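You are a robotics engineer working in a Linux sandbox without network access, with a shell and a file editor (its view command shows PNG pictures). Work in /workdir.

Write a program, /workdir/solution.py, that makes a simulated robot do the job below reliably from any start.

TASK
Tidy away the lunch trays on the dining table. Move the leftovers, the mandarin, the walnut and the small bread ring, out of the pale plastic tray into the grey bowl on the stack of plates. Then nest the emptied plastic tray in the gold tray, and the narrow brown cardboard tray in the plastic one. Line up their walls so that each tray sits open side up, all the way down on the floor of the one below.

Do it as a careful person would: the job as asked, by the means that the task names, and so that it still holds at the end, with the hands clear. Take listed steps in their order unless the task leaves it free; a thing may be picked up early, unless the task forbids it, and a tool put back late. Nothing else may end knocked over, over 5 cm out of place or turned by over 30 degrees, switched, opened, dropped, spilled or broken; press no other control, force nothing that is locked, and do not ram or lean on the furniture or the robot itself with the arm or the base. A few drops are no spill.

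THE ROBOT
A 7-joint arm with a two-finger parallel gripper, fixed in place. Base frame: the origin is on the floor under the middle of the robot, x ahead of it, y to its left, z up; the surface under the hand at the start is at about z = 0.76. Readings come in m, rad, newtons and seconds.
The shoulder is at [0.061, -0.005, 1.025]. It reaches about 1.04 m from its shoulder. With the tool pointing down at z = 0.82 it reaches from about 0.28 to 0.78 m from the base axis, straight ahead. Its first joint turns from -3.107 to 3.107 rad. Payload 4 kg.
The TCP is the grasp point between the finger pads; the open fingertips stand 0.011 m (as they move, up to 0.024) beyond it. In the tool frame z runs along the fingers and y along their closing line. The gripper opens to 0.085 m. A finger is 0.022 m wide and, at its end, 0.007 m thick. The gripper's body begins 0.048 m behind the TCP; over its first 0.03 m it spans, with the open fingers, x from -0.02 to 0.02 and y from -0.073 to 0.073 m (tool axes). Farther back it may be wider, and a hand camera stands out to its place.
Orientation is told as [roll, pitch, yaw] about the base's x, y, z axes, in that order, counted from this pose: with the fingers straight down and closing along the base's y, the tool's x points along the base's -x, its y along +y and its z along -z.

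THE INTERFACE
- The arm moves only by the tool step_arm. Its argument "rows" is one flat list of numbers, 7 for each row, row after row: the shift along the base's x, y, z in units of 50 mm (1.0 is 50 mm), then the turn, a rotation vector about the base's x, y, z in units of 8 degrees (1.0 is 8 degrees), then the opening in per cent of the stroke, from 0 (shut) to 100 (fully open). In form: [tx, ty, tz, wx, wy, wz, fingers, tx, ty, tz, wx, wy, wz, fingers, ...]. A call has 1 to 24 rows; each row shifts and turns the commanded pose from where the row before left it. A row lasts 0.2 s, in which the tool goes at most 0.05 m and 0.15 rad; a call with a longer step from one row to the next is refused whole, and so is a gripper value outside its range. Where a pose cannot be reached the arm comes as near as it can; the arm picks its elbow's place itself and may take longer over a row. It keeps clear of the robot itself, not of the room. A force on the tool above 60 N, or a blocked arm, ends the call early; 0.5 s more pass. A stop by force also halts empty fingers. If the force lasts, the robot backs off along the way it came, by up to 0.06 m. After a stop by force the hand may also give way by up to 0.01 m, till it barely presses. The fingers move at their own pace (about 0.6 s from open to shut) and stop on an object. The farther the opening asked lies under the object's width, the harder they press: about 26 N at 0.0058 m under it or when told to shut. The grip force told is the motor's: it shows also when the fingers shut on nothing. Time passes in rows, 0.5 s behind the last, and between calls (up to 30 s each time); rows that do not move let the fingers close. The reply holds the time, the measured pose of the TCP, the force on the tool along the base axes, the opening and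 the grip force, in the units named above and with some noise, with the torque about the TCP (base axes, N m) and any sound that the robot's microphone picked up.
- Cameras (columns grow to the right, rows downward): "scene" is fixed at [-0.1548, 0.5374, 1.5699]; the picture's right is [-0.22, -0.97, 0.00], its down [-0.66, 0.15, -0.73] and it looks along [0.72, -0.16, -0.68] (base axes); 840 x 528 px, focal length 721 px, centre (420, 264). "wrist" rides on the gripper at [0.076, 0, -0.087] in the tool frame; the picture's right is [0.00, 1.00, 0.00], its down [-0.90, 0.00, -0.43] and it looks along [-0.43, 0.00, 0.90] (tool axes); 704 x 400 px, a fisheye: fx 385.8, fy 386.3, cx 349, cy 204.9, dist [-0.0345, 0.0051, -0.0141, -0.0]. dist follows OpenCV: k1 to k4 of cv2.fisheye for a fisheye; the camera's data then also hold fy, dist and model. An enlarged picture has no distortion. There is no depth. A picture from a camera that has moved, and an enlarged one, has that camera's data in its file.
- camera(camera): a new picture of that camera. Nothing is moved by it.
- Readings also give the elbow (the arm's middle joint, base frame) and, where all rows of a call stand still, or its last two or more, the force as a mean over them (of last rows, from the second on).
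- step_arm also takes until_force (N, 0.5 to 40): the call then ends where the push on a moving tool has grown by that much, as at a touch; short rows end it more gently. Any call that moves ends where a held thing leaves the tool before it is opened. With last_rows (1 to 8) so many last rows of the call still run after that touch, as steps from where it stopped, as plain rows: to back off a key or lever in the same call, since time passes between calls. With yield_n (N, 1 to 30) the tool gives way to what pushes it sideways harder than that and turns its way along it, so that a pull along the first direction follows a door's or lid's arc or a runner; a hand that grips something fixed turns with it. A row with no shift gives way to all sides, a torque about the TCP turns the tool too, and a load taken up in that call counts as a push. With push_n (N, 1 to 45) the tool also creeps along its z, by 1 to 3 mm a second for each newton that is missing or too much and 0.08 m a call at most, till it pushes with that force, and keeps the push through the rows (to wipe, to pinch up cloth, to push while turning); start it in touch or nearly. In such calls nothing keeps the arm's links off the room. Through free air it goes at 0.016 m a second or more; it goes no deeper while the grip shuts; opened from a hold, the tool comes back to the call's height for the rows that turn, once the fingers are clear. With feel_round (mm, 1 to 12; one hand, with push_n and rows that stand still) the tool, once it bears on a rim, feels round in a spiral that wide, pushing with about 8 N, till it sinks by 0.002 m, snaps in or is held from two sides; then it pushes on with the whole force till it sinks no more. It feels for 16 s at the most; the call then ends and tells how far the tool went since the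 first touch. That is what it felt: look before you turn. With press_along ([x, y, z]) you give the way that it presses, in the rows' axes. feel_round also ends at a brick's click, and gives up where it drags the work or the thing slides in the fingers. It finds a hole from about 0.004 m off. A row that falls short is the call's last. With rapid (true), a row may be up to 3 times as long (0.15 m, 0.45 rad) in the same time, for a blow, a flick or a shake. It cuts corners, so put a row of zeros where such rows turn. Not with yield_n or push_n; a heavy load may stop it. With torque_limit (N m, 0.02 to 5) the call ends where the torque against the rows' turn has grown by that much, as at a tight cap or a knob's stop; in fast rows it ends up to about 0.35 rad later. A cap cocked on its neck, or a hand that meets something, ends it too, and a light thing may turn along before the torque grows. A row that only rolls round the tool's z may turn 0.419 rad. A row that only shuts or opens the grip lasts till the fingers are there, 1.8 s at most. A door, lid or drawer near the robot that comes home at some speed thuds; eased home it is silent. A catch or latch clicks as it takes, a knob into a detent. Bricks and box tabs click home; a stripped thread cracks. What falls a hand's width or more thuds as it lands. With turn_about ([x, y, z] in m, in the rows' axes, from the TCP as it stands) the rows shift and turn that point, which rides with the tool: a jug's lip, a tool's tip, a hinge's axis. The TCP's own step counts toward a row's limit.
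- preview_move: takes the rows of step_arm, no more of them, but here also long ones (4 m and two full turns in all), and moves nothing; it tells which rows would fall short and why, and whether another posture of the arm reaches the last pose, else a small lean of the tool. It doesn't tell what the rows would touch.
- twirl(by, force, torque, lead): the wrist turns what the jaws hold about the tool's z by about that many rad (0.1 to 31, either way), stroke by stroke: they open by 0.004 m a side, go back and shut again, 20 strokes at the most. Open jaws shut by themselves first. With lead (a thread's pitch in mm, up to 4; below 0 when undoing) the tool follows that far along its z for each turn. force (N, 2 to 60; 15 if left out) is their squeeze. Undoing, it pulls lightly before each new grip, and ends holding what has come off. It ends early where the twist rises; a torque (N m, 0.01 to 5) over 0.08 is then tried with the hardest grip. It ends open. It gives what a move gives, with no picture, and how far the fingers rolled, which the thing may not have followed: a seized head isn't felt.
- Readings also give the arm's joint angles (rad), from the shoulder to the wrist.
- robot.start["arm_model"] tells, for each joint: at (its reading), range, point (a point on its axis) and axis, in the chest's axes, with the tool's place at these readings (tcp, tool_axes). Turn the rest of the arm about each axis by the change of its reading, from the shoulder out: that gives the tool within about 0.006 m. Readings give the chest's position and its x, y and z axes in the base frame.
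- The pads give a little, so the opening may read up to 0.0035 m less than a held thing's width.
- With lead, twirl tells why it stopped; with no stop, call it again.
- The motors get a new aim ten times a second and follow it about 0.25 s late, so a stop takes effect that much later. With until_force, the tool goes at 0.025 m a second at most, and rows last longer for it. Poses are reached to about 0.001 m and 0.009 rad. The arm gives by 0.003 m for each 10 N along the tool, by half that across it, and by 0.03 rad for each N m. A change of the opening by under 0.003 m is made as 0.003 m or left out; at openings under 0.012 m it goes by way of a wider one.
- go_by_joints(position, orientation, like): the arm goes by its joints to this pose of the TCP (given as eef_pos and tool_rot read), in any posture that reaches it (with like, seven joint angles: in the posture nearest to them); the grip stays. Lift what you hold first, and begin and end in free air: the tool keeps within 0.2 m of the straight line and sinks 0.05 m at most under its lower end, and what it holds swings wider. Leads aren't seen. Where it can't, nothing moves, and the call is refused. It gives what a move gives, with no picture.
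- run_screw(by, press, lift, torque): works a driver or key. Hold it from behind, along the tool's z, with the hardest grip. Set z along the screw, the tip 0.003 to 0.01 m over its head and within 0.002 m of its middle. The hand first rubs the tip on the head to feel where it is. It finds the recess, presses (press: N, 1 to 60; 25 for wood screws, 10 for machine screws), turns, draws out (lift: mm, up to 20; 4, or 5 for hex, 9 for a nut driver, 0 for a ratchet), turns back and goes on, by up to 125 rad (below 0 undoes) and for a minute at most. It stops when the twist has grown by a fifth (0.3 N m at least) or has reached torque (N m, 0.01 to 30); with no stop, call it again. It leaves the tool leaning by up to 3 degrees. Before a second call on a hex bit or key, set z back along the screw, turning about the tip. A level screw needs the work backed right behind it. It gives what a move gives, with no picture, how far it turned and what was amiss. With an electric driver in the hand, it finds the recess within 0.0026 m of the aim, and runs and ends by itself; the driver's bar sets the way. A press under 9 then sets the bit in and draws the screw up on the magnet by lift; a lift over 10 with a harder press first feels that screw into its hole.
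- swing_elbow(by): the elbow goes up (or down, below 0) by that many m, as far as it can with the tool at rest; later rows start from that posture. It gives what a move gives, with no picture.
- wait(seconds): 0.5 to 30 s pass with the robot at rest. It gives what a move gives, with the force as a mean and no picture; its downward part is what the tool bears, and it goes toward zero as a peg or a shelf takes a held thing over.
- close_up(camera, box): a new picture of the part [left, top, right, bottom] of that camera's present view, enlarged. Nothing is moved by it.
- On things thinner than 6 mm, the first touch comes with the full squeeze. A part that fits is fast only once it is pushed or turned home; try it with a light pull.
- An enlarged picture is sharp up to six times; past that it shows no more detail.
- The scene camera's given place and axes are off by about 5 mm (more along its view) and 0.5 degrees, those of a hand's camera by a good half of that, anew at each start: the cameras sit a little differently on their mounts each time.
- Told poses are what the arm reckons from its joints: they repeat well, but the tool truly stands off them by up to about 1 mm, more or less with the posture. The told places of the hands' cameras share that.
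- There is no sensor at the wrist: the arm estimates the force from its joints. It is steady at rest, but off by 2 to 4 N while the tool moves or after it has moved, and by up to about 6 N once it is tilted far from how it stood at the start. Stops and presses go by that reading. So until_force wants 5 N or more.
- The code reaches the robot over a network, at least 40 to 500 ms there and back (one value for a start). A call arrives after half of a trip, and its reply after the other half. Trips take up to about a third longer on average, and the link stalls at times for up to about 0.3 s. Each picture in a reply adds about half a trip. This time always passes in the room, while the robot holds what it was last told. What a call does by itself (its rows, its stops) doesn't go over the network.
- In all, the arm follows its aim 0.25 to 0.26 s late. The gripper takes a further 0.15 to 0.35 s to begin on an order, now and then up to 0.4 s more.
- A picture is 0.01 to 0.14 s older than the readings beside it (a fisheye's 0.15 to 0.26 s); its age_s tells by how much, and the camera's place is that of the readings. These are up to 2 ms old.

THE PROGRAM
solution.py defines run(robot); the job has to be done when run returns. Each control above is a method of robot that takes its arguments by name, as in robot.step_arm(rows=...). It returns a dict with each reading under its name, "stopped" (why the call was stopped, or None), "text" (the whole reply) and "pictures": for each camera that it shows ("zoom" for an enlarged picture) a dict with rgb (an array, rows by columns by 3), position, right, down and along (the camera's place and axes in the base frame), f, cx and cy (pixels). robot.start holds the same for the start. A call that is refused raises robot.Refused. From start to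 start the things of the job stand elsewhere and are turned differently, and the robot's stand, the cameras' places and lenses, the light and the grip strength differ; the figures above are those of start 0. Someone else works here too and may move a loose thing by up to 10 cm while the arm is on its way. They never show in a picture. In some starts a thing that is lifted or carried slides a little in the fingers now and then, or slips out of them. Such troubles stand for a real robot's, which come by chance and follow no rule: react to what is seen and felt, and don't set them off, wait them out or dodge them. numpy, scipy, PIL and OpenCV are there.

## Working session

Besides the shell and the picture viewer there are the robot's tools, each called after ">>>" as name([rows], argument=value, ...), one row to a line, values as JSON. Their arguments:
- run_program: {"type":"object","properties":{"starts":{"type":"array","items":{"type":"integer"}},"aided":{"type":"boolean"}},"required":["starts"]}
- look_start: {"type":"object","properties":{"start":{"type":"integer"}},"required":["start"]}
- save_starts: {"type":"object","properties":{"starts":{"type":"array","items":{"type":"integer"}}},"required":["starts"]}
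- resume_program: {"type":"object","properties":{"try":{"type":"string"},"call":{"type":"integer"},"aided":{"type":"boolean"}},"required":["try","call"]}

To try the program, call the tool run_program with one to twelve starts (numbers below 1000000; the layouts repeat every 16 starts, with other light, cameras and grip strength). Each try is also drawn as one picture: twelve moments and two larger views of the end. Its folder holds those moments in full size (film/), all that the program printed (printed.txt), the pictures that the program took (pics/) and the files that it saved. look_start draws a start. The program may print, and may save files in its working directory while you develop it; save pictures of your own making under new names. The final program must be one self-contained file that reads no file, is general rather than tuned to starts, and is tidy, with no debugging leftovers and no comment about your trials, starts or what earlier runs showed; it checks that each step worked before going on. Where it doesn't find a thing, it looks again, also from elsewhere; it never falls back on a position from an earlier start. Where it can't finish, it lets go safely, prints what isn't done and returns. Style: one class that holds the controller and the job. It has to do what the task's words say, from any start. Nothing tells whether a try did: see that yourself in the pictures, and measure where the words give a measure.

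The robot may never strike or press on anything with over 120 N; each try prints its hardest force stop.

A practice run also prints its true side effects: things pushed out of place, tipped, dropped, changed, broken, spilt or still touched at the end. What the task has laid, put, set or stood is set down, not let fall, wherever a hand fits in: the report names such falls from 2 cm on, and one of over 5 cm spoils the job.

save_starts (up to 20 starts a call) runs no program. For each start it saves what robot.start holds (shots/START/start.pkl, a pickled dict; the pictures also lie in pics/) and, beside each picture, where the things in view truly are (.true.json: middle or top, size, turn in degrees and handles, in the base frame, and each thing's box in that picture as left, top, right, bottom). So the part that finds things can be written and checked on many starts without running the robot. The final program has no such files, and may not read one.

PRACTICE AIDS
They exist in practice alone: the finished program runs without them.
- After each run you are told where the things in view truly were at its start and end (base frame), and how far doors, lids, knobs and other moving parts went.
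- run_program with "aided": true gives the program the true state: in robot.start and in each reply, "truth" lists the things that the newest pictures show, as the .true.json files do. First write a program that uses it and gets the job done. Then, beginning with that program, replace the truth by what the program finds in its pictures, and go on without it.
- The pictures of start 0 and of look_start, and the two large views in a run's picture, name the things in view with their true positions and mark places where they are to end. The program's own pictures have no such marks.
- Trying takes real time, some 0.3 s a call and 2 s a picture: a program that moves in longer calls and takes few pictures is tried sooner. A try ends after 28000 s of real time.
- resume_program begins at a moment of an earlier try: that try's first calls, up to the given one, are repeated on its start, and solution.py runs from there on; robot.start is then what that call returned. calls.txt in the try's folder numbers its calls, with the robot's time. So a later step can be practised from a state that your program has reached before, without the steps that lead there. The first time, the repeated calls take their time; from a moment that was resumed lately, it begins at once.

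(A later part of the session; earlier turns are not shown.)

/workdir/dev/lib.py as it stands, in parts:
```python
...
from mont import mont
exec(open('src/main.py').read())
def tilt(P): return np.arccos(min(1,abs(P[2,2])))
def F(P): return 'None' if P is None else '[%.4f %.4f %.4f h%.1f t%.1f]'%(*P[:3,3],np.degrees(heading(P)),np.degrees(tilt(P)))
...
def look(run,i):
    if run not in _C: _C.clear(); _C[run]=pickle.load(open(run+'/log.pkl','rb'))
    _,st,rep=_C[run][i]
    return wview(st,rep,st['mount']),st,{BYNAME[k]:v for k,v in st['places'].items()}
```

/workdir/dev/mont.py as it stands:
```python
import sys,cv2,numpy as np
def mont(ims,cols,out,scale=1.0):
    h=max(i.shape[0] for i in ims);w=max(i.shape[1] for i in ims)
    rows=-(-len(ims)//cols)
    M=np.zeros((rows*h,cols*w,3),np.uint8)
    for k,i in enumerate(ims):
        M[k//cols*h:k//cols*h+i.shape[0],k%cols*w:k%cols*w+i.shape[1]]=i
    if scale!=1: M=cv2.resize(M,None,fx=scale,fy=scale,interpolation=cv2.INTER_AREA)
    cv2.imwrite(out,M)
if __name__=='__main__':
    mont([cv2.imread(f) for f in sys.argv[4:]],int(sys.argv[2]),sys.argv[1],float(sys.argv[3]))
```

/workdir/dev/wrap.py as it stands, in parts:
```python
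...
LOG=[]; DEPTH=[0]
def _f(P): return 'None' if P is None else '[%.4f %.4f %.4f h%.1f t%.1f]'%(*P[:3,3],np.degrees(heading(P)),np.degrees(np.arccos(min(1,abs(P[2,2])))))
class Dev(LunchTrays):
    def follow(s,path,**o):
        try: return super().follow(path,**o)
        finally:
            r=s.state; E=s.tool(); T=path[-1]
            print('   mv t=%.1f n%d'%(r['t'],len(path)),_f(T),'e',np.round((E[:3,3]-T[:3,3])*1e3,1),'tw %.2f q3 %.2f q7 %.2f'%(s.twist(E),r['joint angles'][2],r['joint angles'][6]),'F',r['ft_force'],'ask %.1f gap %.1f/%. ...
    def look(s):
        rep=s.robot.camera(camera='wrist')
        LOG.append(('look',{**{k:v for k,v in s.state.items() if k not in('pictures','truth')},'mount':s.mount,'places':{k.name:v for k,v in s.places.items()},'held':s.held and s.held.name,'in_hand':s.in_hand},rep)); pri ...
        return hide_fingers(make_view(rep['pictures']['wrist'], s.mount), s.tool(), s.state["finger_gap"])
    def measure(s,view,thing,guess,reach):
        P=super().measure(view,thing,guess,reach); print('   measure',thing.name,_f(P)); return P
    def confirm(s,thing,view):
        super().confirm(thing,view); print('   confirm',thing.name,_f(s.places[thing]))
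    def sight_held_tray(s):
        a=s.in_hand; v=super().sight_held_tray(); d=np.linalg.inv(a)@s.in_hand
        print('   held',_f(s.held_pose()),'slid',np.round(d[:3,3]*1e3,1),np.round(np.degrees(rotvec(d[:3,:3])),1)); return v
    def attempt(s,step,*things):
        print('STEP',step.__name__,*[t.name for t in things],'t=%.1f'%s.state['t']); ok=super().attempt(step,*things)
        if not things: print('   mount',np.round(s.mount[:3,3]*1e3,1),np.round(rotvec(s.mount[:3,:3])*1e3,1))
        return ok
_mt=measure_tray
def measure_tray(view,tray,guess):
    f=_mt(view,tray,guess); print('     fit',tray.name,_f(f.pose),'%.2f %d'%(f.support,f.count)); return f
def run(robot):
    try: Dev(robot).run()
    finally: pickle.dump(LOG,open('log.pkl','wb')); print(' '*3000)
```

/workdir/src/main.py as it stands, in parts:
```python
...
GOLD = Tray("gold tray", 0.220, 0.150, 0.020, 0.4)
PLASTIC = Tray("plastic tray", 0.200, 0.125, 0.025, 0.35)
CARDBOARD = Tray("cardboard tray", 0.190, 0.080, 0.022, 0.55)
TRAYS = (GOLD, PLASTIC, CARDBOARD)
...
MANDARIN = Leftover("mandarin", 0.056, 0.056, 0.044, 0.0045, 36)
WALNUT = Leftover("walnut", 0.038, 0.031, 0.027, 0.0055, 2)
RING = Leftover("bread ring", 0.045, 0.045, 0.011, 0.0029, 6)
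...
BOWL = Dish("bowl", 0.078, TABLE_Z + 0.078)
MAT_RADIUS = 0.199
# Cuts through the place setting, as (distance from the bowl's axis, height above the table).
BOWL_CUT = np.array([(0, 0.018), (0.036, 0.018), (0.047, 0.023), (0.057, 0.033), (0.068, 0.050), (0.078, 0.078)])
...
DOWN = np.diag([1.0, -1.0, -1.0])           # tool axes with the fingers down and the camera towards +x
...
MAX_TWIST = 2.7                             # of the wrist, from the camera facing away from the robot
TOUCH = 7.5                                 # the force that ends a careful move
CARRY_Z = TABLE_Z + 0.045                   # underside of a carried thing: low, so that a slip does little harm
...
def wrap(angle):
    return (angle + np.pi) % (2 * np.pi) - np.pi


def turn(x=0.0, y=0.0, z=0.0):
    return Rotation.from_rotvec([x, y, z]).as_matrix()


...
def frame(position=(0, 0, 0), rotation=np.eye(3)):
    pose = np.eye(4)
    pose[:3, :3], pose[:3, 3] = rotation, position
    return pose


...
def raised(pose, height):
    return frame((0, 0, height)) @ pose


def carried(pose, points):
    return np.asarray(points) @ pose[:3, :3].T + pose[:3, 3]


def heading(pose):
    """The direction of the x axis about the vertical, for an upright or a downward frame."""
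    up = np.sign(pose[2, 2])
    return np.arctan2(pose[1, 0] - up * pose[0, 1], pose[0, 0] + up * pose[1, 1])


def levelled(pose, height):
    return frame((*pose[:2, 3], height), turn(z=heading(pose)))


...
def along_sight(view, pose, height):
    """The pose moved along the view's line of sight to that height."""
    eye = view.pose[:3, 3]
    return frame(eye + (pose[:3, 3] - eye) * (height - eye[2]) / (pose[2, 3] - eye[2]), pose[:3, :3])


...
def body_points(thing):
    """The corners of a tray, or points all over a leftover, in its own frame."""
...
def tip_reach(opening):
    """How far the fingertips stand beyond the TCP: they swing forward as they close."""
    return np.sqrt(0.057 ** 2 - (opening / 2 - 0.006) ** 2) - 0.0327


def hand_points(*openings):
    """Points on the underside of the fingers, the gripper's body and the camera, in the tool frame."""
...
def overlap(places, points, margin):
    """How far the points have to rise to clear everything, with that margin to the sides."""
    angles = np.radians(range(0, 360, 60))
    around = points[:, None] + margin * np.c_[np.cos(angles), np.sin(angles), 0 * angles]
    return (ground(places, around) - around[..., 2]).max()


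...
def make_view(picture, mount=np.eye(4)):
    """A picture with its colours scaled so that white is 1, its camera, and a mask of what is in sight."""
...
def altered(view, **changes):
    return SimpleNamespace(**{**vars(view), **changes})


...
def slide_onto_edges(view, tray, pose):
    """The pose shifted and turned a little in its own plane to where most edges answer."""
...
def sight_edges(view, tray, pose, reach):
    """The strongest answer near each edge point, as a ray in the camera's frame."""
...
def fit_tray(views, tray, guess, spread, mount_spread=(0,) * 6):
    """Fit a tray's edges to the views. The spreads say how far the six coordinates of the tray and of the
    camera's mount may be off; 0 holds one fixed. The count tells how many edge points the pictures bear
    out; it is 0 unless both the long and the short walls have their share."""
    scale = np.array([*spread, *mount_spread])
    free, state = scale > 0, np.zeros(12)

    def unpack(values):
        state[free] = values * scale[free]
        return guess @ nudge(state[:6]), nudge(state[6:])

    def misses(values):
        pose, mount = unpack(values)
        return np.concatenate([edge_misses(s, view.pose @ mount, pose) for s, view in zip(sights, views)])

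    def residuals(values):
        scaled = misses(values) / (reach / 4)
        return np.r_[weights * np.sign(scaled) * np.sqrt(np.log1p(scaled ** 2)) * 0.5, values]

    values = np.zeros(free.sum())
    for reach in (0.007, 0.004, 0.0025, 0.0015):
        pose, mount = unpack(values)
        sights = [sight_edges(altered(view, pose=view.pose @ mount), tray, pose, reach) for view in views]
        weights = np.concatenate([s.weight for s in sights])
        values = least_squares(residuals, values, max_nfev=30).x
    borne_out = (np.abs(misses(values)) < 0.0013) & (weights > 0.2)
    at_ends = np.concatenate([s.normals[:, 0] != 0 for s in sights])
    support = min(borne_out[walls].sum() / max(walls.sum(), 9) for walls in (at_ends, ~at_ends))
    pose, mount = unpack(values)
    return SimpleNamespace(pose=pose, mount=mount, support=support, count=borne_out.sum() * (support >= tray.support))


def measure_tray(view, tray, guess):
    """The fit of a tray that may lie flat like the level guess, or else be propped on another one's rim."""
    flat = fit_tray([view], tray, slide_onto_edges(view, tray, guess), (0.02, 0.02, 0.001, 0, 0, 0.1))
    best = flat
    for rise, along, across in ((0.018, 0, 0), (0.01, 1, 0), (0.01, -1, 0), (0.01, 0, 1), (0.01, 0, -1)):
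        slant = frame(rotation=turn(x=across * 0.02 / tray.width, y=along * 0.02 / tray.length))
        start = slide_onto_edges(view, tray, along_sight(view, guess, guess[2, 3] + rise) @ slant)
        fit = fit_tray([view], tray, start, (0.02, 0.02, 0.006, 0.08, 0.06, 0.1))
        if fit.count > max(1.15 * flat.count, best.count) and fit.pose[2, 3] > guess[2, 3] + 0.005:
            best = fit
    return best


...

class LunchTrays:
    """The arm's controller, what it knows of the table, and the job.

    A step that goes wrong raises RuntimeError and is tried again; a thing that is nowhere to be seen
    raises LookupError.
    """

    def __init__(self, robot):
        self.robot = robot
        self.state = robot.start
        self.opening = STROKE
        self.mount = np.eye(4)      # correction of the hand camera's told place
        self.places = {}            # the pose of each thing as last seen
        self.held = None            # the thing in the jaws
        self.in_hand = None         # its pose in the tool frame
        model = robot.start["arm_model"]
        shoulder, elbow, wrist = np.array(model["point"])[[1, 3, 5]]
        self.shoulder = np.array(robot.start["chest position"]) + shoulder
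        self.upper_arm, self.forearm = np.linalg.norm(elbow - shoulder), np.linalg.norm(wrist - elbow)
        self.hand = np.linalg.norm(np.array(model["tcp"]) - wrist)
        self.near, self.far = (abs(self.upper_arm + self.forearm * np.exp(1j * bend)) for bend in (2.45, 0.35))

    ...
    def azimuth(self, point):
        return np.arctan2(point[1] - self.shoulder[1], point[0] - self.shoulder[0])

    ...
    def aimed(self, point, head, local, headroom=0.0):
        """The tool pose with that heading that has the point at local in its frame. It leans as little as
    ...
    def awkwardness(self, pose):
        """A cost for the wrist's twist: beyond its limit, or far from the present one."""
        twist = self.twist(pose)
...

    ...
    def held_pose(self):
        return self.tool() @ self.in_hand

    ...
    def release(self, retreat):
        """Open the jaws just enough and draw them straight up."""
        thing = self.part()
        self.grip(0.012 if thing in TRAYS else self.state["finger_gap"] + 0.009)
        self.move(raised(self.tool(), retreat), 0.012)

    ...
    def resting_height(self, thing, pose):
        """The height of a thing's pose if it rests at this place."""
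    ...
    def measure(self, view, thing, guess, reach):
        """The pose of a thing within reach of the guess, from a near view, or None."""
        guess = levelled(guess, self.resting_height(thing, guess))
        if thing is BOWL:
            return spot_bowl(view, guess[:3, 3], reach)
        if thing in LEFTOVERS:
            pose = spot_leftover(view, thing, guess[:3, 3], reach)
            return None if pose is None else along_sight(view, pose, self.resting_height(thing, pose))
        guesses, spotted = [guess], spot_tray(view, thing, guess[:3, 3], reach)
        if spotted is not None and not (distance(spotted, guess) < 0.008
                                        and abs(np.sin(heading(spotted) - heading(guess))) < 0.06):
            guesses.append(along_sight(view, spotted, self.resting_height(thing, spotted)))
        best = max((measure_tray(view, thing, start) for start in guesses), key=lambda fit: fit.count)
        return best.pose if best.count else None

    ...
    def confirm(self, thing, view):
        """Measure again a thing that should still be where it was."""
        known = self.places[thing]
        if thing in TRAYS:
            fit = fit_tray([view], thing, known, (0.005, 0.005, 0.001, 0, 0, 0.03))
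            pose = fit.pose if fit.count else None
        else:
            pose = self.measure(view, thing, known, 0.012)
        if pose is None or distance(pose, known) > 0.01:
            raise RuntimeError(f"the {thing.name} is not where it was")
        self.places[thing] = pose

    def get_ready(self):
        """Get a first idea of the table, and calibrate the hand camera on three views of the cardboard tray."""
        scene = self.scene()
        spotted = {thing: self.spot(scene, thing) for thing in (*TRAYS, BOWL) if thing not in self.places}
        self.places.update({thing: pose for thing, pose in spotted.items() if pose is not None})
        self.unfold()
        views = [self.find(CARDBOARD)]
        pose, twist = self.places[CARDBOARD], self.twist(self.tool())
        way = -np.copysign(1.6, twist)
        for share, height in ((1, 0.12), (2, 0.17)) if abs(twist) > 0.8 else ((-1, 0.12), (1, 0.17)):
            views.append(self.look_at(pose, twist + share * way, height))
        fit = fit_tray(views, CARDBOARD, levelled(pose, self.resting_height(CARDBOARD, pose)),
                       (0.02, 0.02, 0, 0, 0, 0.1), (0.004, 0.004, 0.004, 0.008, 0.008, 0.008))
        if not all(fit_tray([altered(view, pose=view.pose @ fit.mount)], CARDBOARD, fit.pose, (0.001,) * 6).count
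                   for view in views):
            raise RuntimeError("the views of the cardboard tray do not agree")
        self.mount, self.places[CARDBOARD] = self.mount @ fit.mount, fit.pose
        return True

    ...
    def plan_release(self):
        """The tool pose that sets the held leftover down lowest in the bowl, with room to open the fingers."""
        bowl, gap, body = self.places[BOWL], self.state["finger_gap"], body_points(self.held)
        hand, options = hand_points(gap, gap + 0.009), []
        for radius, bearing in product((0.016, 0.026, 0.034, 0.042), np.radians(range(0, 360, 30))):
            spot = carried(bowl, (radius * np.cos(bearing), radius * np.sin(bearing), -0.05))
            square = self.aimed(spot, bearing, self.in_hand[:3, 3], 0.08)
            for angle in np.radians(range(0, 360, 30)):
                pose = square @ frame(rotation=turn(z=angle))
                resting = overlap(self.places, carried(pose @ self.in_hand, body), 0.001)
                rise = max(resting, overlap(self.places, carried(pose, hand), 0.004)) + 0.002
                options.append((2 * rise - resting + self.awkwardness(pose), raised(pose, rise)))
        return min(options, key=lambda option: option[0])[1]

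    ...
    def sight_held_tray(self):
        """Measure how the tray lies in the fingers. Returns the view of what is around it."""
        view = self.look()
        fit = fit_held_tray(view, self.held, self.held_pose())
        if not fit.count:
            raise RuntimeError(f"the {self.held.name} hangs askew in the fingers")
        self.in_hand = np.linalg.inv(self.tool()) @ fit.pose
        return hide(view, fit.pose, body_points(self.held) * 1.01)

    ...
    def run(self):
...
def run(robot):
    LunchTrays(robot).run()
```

View /workdir/dev/m.png

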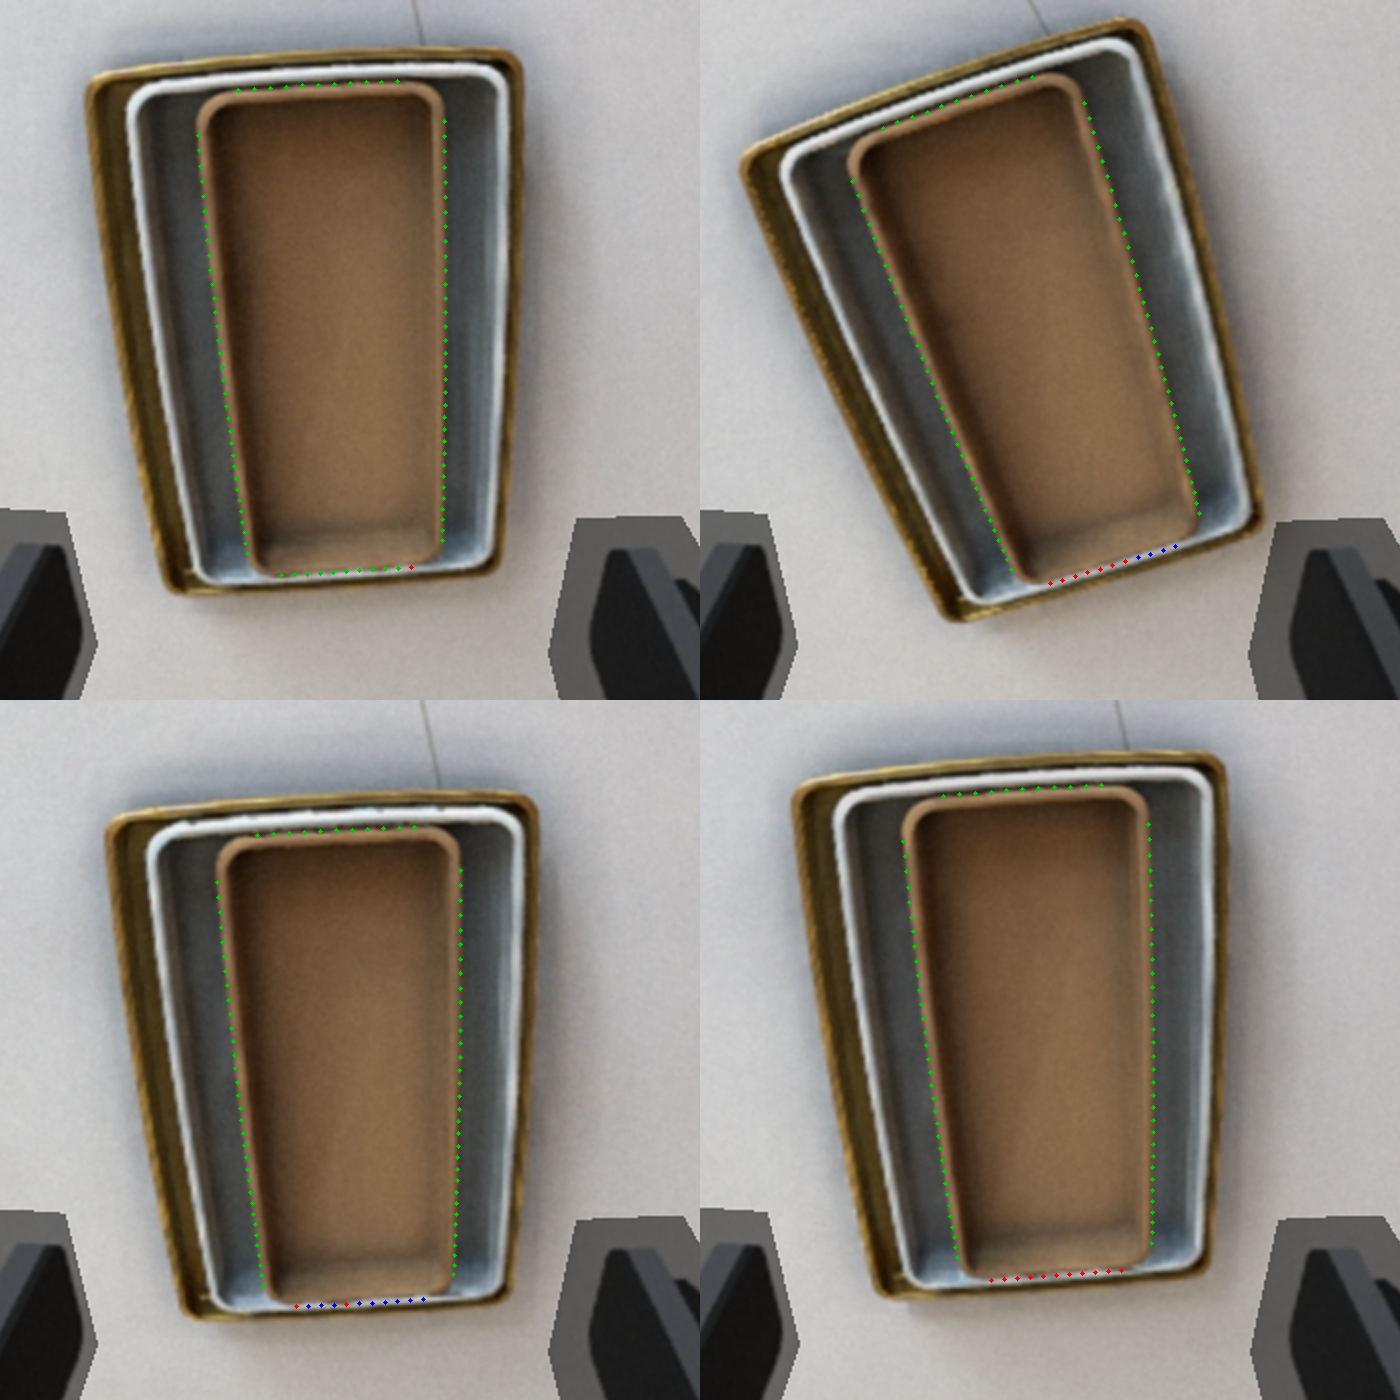

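```bash
cd /workdir; cp src/main.py src/main_v1.py; python3 - <<'E'
s=open('src/main.py').read()
def rep(a,b,n=1):
    global s
    assert s.count(a)==n,(a,s.count(a))
    s=s.replace(a,b)
rep('''    """Fit a tray's edges to the views. The spreads say how far the six coordinates of the tray and of the
    camera's mount may be off; 0 holds one fixed. The count tells how many edge points the pictures bear
    out; it is 0 unless both the long and the short walls have their share."""''',
'''    """Fit a tray's edges to the views. The spreads say how far the six coordinates of the tray and of the
    camera's mount may be off; 0 holds one fixed. The count tells how many edge points the pictures bear
    out; the fit is sound if both the long and the short walls have their share."""''')
rep('''    for reach in (0.007, 0.004, 0.0025, 0.0015):
        pose, mount = unpack(values)
        sights = [sight_edges(altered(view, pose=view.pose @ mount), tray, pose, reach) for view in views]
        weights = np.concatenate([s.weight for s in sights])
        values = least_squares(residuals, values, max_nfev=30).x
    borne_out = (np.abs(misses(values)) < 0.0013) & (weights > 0.2)
''','''    for reach in (0.007, 0.004, 0.0025, 0.0025):
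        pose, mount = unpack(values)
        sights = [sight_edges(altered(view, pose=view.pose @ mount), tray, pose, reach) for view in views]
        weights = np.concatenate([s.weight for s in sights])
        values = least_squares(residuals, values, max_nfev=30).x
    tolerance = 0.0008 + 0.013 * np.concatenate([(s.rays ** 2).sum(1) for s in sights])
    borne_out = (np.abs(misses(values)) < tolerance) & (weights > 0.2)
''')
rep('''    return SimpleNamespace(pose=pose, mount=mount, support=support, count=borne_out.sum() * (support >= tray.support))
''','''    return SimpleNamespace(pose=pose, mount=mount, count=borne_out.sum(), support=support, sound=support >= tray.support)
''')
a=s.index('def measure_tray('); b=s.index('class LunchTrays')
s=s[:a]+'''def measure_tray(view, tray, guesses, height_spread):
    """The fit of a tray that lies flat like one of the level guesses, or else is propped on another one's rim."""
    flat = max((fit_tray([view], tray, slide_onto_edges(view, tray, guess), (0.02, 0.02, height_spread, 0, 0, 0.1))
                for guess in guesses), key=lambda fit: fit.count)
    best, props = flat, ((0.018, 0, 0), (0.01, 1, 0), (0.01, -1, 0), (0.01, 0, 1), (0.01, 0, -1))
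    for guess, (rise, along, across) in product(guesses, props if flat.support < 0.9 else ()):
        slant = frame(rotation=turn(x=across * 0.02 / tray.width, y=along * 0.02 / tray.length))
        start = slide_onto_edges(view, tray, along_sight(view, guess, guess[2, 3] + rise) @ slant)
        fit = fit_tray([view], tray, start, (0.02, 0.02, 0.006, 0.08, 0.06, 0.1))
        if fit.count > max(1.15 * flat.count, best.count) and fit.pose[2, 3] > guess[2, 3] + 0.005:
            best = fit
    return best


def fit_held_tray(view, tray, guess):
    """The fit of a pinched tray, which may have slid or swung between the pads."""
    spread = (0.01, 0.002, 0.005, 0.04, 0.1, 0.01)
    best = steady = fit_tray([view], tray, guess, spread)
    for along, drop, swing in product((-0.008, 0, 0.008), (0, 0.006), (-0.12, 0, 0.12) if steady.support < 0.9 else ()):
        fit = fit_tray([view], tray, guess @ frame((along, 0, -drop), turn(y=swing)), spread)
        if fit.sound and fit.count > max(1.15 * steady.count * steady.sound, best.count * best.sound):
            best = fit
    return best


'''+s[b:]
rep('''        best = max((measure_tray(view, thing, start) for start in guesses), key=lambda fit: fit.count)
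        return best.pose if best.count else None''','''        fit = measure_tray(view, thing, guesses, 0.001 if self.calibrated else 0.005)
        return fit.pose if fit.sound else None''')
rep('pose = fit.pose if fit.count else None','pose = fit.pose if fit.sound else None')
rep('(0.001,) * 6).count','(0.001,) * 6).sound')
rep('        if not fit.count:\n','        if not fit.sound:\n')
rep('''        self.places = {}  ''','''        self.calibrated = False
        self.places = {}  ''')
rep('''        self.mount, self.places[CARDBOARD] = self.mount @ fit.mount, fit.pose
''','''        self.mount, self.places[CARDBOARD], self.calibrated = fit.mount, fit.pose, True
''')
rep('''MAT_RADIUS = 0.199
''','''BERTHS = {MANDARIN: (0.026, 0), WALNUT: (-0.012, 0.030), RING: (-0.018, -0.022)}    # side by side in the bowl
MAT_RADIUS = 0.199
''')
rep('''        """The tool pose that sets the held leftover down lowest in the bowl, with room to open the fingers."""
        bowl, gap, body = self.places[BOWL], self.state["finger_gap"], body_points(self.held)
        hand, options = hand_points(gap, gap + 0.009), []
        for radius, bearing in product((0.016, 0.026, 0.034, 0.042), np.radians(range(0, 360, 30))):
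            spot = carried(bowl, (radius * np.cos(bearing), radius * np.sin(bearing), -0.05))
''','''        """The tool pose that sets the held leftover down low in the bowl, near its berth, with room to open
        the fingers."""
        bowl = frame(self.places[BOWL][:3, 3], turn(z=self.azimuth(self.places[BOWL][:3, 3])))
        gap, body = self.state["finger_gap"], body_points(self.held)
        hand, options = hand_points(gap, gap + 0.009), []
        for radius, bearing in product((0.018, 0.026, 0.033, 0.04), np.radians(range(0, 360, 20))):
            offset = radius * np.array([np.cos(bearing), np.sin(bearing)])
            spot, astray = carried(bowl, (*offset, -0.05)), np.linalg.norm(offset - BERTHS[self.held])
''')
rep("square = self.aimed(spot, bearing, self.in_hand[:3, 3], 0.08)","square = self.aimed(spot, heading(bowl) + bearing, self.in_hand[:3, 3], 0.08)")
rep("options.append((2 * rise - resting + self.awkwardness(pose), raised(pose, rise)))","options.append((1.5 * rise - 0.5 * resting + 0.6 * astray + self.awkwardness(pose), raised(pose, rise)))")
open('src/main.py','w').write(s)
E
cat > dev/t2.py <<'E'
exec(open('dev/lib.py').read())
import itertools
class R: 
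    start=pickle.load(open('shots/0/start.pkl','rb'))
J=LunchTrays(R); J.calibrated=True
for i,t in [(4,PLASTIC),(8,PLASTIC),(12,PLASTIC),(16,GOLD),(17,PLASTIC),(22,GOLD),(23,PLASTIC),(25,CARDBOARD),(30,PLASTIC)]+[(i,t) for i in (31,35,36,37,38,40,41,43,44) for t in TRAYS]:
    v,st,pl=look('runs/016_start0',i); 
    if i>30: pl.update({GOLD:frame((0.744,0.185,0.78),turn(z=-0.96)),PLASTIC:frame((0.745,0.191,0.79),turn(z=-0.96)),CARDBOARD:frame((0.746,0.190,0.79),turn(z=-0.96))})
    if t not in pl: pl[t]=look('runs/016_start0',i+1)[2].get(t, None)
    if pl[t] is None: continue
    J.places=pl; g=levelled(pl[t],J.resting_height(t,pl[t])); t0=time.time()
    f=measure_tray(v,t,[g],0.001); print(i,t.name,F(f.pose),'%.2f'%f.support,f.count,f.sound,'%.2fs'%(time.time()-t0))
v,st,pl=look('runs/016_start0',0); f=measure_tray(v,CARDBOARD,[frame((0.38,0.217,0.782),turn(z=1.19))],0.005); print(F(f.pose),f.support)
# release plans
for i,item in ((6,MANDARIN),(10,WALNUT),(14,RING)):
    v,st,pl=look('runs/016_start0',i); J.state=st; J.held=item; J.in_hand=st['in_hand']
    if item is MANDARIN: J.places={BOWL:pl[BOWL]}
    t0=time.time(); P=J.plan_release(); Q=P@J.in_hand
    J.places[item]=levelled(Q,J.resting_height(item,Q))
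    b=frame(pl[BOWL][:3,3],turn(z=J.azimuth(pl[BOWL][:3,3])))
    print(item.name,F(P),(np.linalg.inv(b)@Q)[:2,3]*1e3,'centre z %.4f rest %.4f'%(Q[2,3],J.places[item][2,3]),'%.1fs'%(time.time()-t0))
E
python3 dev/t2.py
```

```text
4 plastic tray [0.6076 0.3821 0.7853 h-45.0 t0.0] 0.88 210 True 0.58s
8 plastic tray [0.6077 0.3827 0.7864 h-45.0 t0.0] 0.96 213 True 0.08s
12 plastic tray [0.6081 0.3834 0.7863 h-45.0 t0.0] 0.79 202 True 0.57s
16 gold tray [0.7466 0.1886 0.7795 h-55.2 t0.0] 1.00 128 True 0.05s
17 plastic tray [0.6079 0.3828 0.7857 h-45.0 t0.0] 0.76 201 True 0.54s
22 gold tray [0.7438 0.1852 0.7801 h-55.0 t0.0] 0.62 109 True 0.32s
25 cardboard tray [0.3777 0.2188 0.7817 h68.7 t0.0] 0.82 84 True 0.29s
30 plastic tray [0.7452 0.1910 0.7895 h-54.8 t0.0] 0.97 218 True 0.09s
31 gold tray [0.7437 0.1851 0.7810 h-55.3 t0.0] 0.88 122 True 0.33s
31 plastic tray [0.7452 0.1908 0.7901 h-55.1 t0.0] 0.99 219 True 0.08s
31 cardboard tray [0.7466 0.1903 0.7905 h-55.1 t0.0] 1.00 88 True 0.04s
35 gold tray [0.7441 0.1855 0.7806 h-55.0 t0.0] 0.98 127 True 0.05s
35 plastic tray [0.7453 0.1912 0.7895 h-54.7 t0.0] 0.97 218 True 0.08s
35 cardboard tray [0.7467 0.1911 0.7902 h-54.7 t0.0] 1.00 88 True 0.04s
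36 gold tray [0.7438 0.1856 0.7803 h-54.9 t0.0] 0.88 122 True 0.32s
36 plastic tray [0.7451 0.1913 0.7890 h-54.7 t0.0] 0.99 218 True 0.08s
36 cardboard tray [0.7464 0.1912 0.7900 h-54.7 t0.0] 1.00 88 True 0.04s
37 gold tray [0.7430 0.1853 0.7792 h-54.9 t0.0] 0.88 122 True 0.34s
37 plastic tray [0.7442 0.1910 0.7881 h-54.7 t0.0] 0.97 218 True 0.08s
37 cardboard tray [0.7458 0.1908 0.7898 h-54.7 t0.0] 1.00 88 True 0.05s
38 gold tray [0.7431 0.1856 0.7797 h-55.1 t0.0] 0.84 120 True 0.33s
38 plastic tray [0.7443 0.1914 0.7886 h-54.8 t0.0] 0.99 219 True 0.08s
38 cardboard tray [0.7457 0.1914 0.7898 h-54.9 t0.0] 1.00 88 True 0.05s
40 gold tray [0.7435 0.1853 0.7800 h-55.0 t0.0] 0.88 122 True 0.32s
40 plastic tray [0.7449 0.1911 0.7891 h-54.7 t0.0] 0.97 218 True 0.08s
40 cardboard tray [0.7463 0.1907 0.7899 h-54.8 t0.0] 1.00 88 True 0.05s
41 gold tray [0.7440 0.1851 0.7812 h-54.9 t0.0] 0.86 121 True 0.33s
41 plastic tray [0.7454 0.1909 0.7902 h-54.7 t0.0] 0.94 214 True 0.08s
41 cardboard tray [0.7472 0.1899 0.7906 h-54.8 t0.0] 1.00 88 True 0.05s
43 gold tray [0.7439 0.1853 0.7800 h-55.0 t0.0] 0.88 122 True 0.31s
43 plastic tray [0.7453 0.1910 0.7892 h-54.7 t0.0] 0.99 219 True 0.08s
43 cardboard tray [0.7466 0.1905 0.7898 h-54.6 t0.0] 1.00 88 True 0.04s
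44 gold tray [0.7433 0.1854 0.7798 h-54.9 t0.0] 0.88 122 True 0.30s
44 plastic tray [0.7447 0.1910 0.7887 h-54.7 t0.0] 0.96 217 True 0.08s
44 cardboard tray [0.7458 0.1908 0.7896 h-54.6 t0.0] 1.00 88 True 0.05s
[0.3806 0.2171 0.7865 h68.1 t0.0] 1.0
mandarin [0.3818 0.6644 0.8142 h64.4 t6.9] [18.  0.] centre z 0.8018 rest 0.8000 0.2s
walnut [0.3378 0.6408 0.8188 h-175.6 t0.0] [-20.    34.64] centre z 0.8030 rest 0.7934 0.2s
bread ring [0.3693 0.6111 0.8249 h84.4 t0.0] [-29.73 -11.85] centre z 0.8069 rest 0.7835 0.3s
```

```bash
cd /workdir; cat > dev/t3.py <<'E'
exec(open('dev/lib.py').read())
B=frame((0,0,BOWL.rim_z))
def best(item,xy,places,gap,extra=0.007,margin=0.003):
    tips=min(0.009,item.height/2-0.002)
    inh=np.linalg.inv(frame((0,0,tip_reach(item.width)-tips),DOWN))
    body=body_points(item); hand=hand_points(gap,gap+extra); out=[]
    for a in np.radians(range(0,180,15)):
        Q=frame((*xy,0.79),turn(z=a)); P=Q@np.linalg.inv(inh)
        r=overlap(places,carried(Q,body),0.001); h=overlap(places,carried(P,hand),margin)
        out.append((max(r,h)+0.002+0.79,r+0.79,np.degrees(a)))
    return min(out)
for rm in (0.016,0.02,0.024,0.028):
    print('M',rm,np.round(best(MANDARIN,(rm,0),{BOWL:B},0.0545),4))
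for rm in (0.018,0.024):
    pl={BOWL:B,MANDARIN:frame((rm,0,0.80))}
    xs=np.arange(-0.036,0.0121,0.006); ys=np.arange(0,0.043,0.006)
    print('walnut release centre z (mm above floor), rm',rm); print('     ',np.round(xs*1e3))
    for y in ys: print('%4.0f'%(y*1e3),np.round([ (best(WALNUT,(x,y),pl,0.0294)[0]-0.778)*1e3 for x in xs]))
    for w in ((-0.018,0.024),(-0.012,0.030),(-0.006,0.036),(-0.026,0.0)):
        pl2={**pl,WALNUT:frame((*w,0.793),turn(z=np.arctan2(w[1],w[0]-rm)+np.pi/2))}
        o=min((best(RING,(x,y),pl2,0.0448)+(x*1e3,y*1e3) for x in np.arange(-0.036,0.0121,0.004) for y in -np.arange(0,0.043,0.004)))
        print('  walnut',w,'ring',np.round(o,4))
E
python3 dev/t3.py
```

```text
M 0.016 [0.8 0.8 0. ]
M 0.02 [0.8 0.8 0. ]
M 0.024 [0.8 0.8 0. ]
M 0.028 [0.8 0.8 0. ]
walnut release centre z (mm above floor), rm 0.018
      [-36. -30. -24. -18. -12.  -6.  -0.   6.  12.]
   0 [24. 23. 41. 48. 52. 55. 57. 58. 59.]
   6 [27. 21. 41. 48. 52. 55. 56. 58. 59.]
  12 [29. 23. 39. 46. 51. 54. 55. 57. 58.]
  18 [32. 24. 32. 43. 49. 52. 55. 55. 56.]
  24 [36. 30. 23. 39. 46. 50. 52. 54. 55.]
  30 [42. 33. 30. 29. 41. 46. 49. 51. 52.]
  36 [48. 42. 36. 31. 29. 39. 43. 46. 48.]
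  42 [63. 54. 41. 41. 35. 36. 33. 39. 42.]
  walnut (-0.018, 0.024) ring [  0.8   0.8  30.  -32.  -16. ]
  walnut (-0.012, 0.03) ring [  0.8   0.8  15.  -32.  -12. ]
  walnut (-0.006, 0.036) ring [  0.8   0.8  15.  -32.  -12. ]
  walnut (-0.026, 0.0) ring [  0.81   0.81  60.   -20.   -36.  ]
walnut release centre z (mm above floor), rm 0.024
      [-36. -30. -24. -18. -12.  -6.  -0.   6.  12.]
   0 [24. 19. 15. 41. 48. 52. 55. 57. 58.]
   6 [27. 21. 15. 41. 48. 52. 55. 56. 58.]
  12 [29. 23. 18. 39. 46. 51. 54. 55. 57.]
  18 [32. 24. 21. 32. 43. 49. 52. 55. 55.]
  24 [36. 30. 23. 22. 39. 46. 50. 52. 54.]
  30 [42. 33. 30. 24. 29. 41. 46. 49. 51.]
  36 [48. 42. 36. 31. 29. 28. 39. 43. 46.]
  42 [63. 54. 41. 41. 35. 36. 33. 37. 42.]
  walnut (-0.018, 0.024) ring [  0.8    0.79  45.   -24.   -20.  ]
  walnut (-0.012, 0.03) ring [  0.8    0.79  30.   -28.   -16.  ]
  walnut (-0.006, 0.036) ring [  0.8    0.79  15.   -28.    -8.  ]
  walnut (-0.026, 0.0) ring [  0.81   0.8   75.   -12.   -36.  ]
```

```bash
cd /workdir; cat > dev/t3b.py <<'E'
exec(open('dev/t3.py').read().split('for rm in (0.016')[0])
np.set_printoptions(precision=4)
for rm in (0.016,0.02,0.024,0.028,0.032):
    print('M',rm,np.round(best(MANDARIN,(rm,0),{BOWL:B},0.0545),4))
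for rm in (0.026,):
    pl={BOWL:B,MANDARIN:frame((rm,0,0.80))}
    for w in ((-0.018,0.024),(-0.012,0.028),(-0.006,0.034),(0.0,0.038)):
        pl2={**pl,WALNUT:frame((*w,0.793),turn(z=np.arctan2(w[1],w[0]-rm)+np.pi/2))}
        o=min((best(RING,(x,y),pl2,0.0448)+(x*1e3,y*1e3) for x in np.arange(-0.036,0.0121,0.003) for y in -np.arange(0,0.043,0.003)))
        print('  walnut',w,np.round(best(WALNUT,w,pl,0.0294),4),'ring',np.round(o,4))
E
python3 dev/t3b.py
```

```text
M 0.016 [0.802 0.8   0.   ]
M 0.02 [0.802 0.8   0.   ]
M 0.024 [0.802 0.8   0.   ]
M 0.028 [0.803  0.8004 0.    ]
M 0.032 [0.8075 0.8044 0.    ]
  walnut (-0.018, 0.024) [  0.7991   0.7925 120.    ] ring [  0.7957   0.7914  45.     -21.     -21.    ]
  walnut (-0.012, 0.028) [  0.8035   0.8015 120.    ] ring [  0.7957   0.7914  45.     -21.     -21.    ]
  walnut (-0.006, 0.034) [  0.808    0.8054 120.    ] ring [  0.7945   0.7885  30.     -24.     -12.    ]
  walnut (0.0, 0.038) [  0.8114   0.8074 105.    ] ring [  0.7945   0.7885  30.     -24.     -12.    ]
```

```bash
cd /workdir; python3 - <<'E'
s=open('src/main.py').read()
def rep(a,b,n=1):
    global s
    assert s.count(a)==n,(a,s.count(a))
    s=s.replace(a,b)
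rep("WALNUT: (-0.012, 0.030), RING: (-0.018, -0.022)}","WALNUT: (-0.018, 0.024), RING: (-0.021, -0.021)}")
rep("hand_points(gap, gap + 0.009), []","hand_points(gap, gap + RELEASE), []")
rep('self.state["finger_gap"] + 0.009)','self.state["finger_gap"] + RELEASE)')
rep("product((0.018, 0.026, 0.033, 0.04), np.radians(range(0, 360, 20)))","product((0.02, 0.026, 0.03, 0.035, 0.04), np.radians(range(0, 360, 15)))")
rep("""            for angle in np.radians(range(0, 360, 30)):
                pose = square""","""            for angle in np.radians(range(0, 360, 15)):
                pose = square""")
rep("carried(pose, hand), 0.004)) + 0.002","carried(pose, hand), 0.003)) + 0.002")
rep("1.5 * rise - 0.5 * resting + 0.6 * astray","rise + 0.7 * astray")
rep("""TOUCH = 7.5 ""","""RELEASE = 0.007                             # how far the jaws open to let a leftover go
TOUCH = 7.5 """)
rep("""                resting = overlap(self.places, carried(pose @ self.in_hand, body), 0.001)
                rise = max(resting, overlap(self.places, carried(pose, hand), 0.003)) + 0.002
""","""                rise = 0.002 + max(overlap(self.places, carried(pose @ self.in_hand, body), 0.001),
                                   overlap(self.places, carried(pose, hand), 0.003))
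""")
open('src/main.py','w').write(s)

w=open('dev/wrap.py').read()
w=w.replace("""_mt=measure_tray
def measure_tray(view,tray,guess):
    f=_mt(view,tray,guess);""","""_mt=measure_tray
def measure_tray(view,tray,*a):
    f=_mt(view,tray,*a);""")
w=w.replace("""class Dev(LunchTrays):
""","""_TN={'key tray':GOLD,'fridge egg tray':PLASTIC,'egg tray':CARDBOARD,'mandarin':MANDARIN,'walnut':WALNUT,'hard bread ring':RING,'sushka':RING,'laid bowl':BOWL,'soup bowl':BOWL}
TRUE={}
def _truth(rep,s):
    tr=rep.get('truth') or []
    if isinstance(tr,dict): tr=[o for v in tr.values() for o in v] if all(isinstance(v,list) for v in tr.values()) else list(tr.values())
    for o in tr:
        t=_TN.get(o['name'])
        if t is None: continue
        if t is BOWL: p=[*o.get('top',o.get('centre'))[:2],BOWL.rim_z]
        elif 'centre' in o: p=[*o['centre'][:2],o['centre'][2]+(t.height/2 if t in TRAYS else 0)]
        else: p=[*o['top'][:2],o['top'][2]-0.004+t.height]
        P=frame(p,turn(z=np.radians(o.get('yaw',0))+(np.pi/2 if t is PLASTIC else 0)))
        if t in TRUE and t is not s.held and t not in s.__dict__.get('handled',()) and np.linalg.norm(P[:3,3]-TRUE[t][:3,3])>0.003: print('   MOVED',t.name,_f(TRUE[t]),'->',_f(P))
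        TRUE[t]=P
        if t is not s.held: s.__dict__.setdefault('handled',set()).discard(t)
def _e(t,P):
    if P is None or t not in TRUE: return ''
    d=(P[:3,3]-TRUE[t][:3,3])*1e3
    return 'err(%.1f %.1f %.1f |%.1f)%s'%(*d,np.degrees(wrap(2*(heading(P)-heading(TRUE[t])))/2) if t in TRAYS or t is WALNUT else 0,' BIG' if np.hypot(*d[:2])>6 else '')
class Dev(LunchTrays):
    def take(s,t): super().take(t); s.__dict__.setdefault('handled',set()).add(t)
    def scene(s):
        rep=s.robot.camera(camera='scene'); _truth(rep,s); LOG.append(('scene',{},rep)); print('   scene',len(LOG)-1)
        return make_view(rep['pictures']['scene'])
    def spot(s,view,t,*a):
        P=super().spot(view,t,*a); print('   spot',t.name,_f(P),_e(t,P)); return P
""")
w=w.replace("print('   look',len(LOG)-1)","print('   look',len(LOG)-1); _truth(rep,s)")
w=w.replace("print('   measure',thing.name,_f(P))","print('   measure',thing.name,_f(P),_e(thing,P))")
w=w.replace("print('   confirm',thing.name,_f(s.places[thing]))","print('   confirm',thing.name,_f(s.places[thing]),_e(thing,s.places[thing]))")
w=w.replace("print('   held',_f(s.held_pose()),","print('   held',_f(s.held_pose()),_e(s.held,s.held_pose()),")
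w=w.replace("""    try: Dev(robot).run()
    finally: pickle""","""    try: Dev(robot).run()
    finally:
        print('TRUE END',*['\\n   %s %s'%(t.name,_f(P)) for t,P in TRUE.items()])
        pickle""")
open('dev/wrap.py','w').write(w)
E
python3 dev/t2.py | tail -3; tail -12 dev/wrap.py; python3 - <<'E'
import pickle
L=pickle.load(open('/workdir/runs/006_start5/log.pkl','rb')); t=L[3][2]['truth']; print(type(t), t[:3] if isinstance(t,list) else t)
E
cat src/main.py dev/wrap.py > solution.py
```

```text
mandarin [0.3850 0.6711 0.8175 h64.4 t9.2] [26. -0.] centre z 0.8050 rest 0.8000 0.5s
walnut [0.3476 0.6412 0.8104 h-160.6 t1.1] [-16.26  25.21] centre z 0.7946 rest 0.7915 0.8s
bread ring [0.3825 0.6159 0.8143 h109.4 t0.0] [-19.55 -21.53] centre z 0.7963 rest 0.7835 1.0s
    def attempt(s,step,*things):
        print('STEP',step.__name__,*[t.name for t in things],'t=%.1f'%s.state['t']); ok=super().attempt(step,*things)
        if not things: print('   mount',np.round(s.mount[:3,3]*1e3,1),np.round(rotvec(s.mount[:3,:3])*1e3,1))
        return ok
_mt=measure_tray
def measure_tray(view,tray,*a):
    f=_mt(view,tray,*a); print('     fit',tray.name,_f(f.pose),'%.2f %d'%(f.support,f.count)); return f
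def run(robot):
    try: Dev(robot).run()
    finally:
        print('TRUE END',*['\n   %s %s'%(t.name,_f(P)) for t,P in TRUE.items()])
        pickle.dump(LOG,open('log.pkl','wb')); print(' '*3000)
<class 'list'> [{'name': 'mandarin', 'centre': [0.509, 0.44, 0.785], 'size': [0.056, 0.056, 0.044], 'yaw': -135.0, 'tilt': 5, 'foot_top_z': [0.76, 0.81]}, {'name': 'walnut', 'centre': [0.562, 0.323, 0.777], 'size': [0.038, 0.031, 0.029], 'yaw': -135.0, 'tilt': 17, 'foot_top_z': [0.757, 0.797]}, {'name': 'hard bread ring', 'centre': [0.537, 0.382, 0.769], 'size': [0.045, 0.039, 0.011], 'yaw': -135.0, 'tilt': 0, 'foot_top_z': [0.764, 0.775]}]
```

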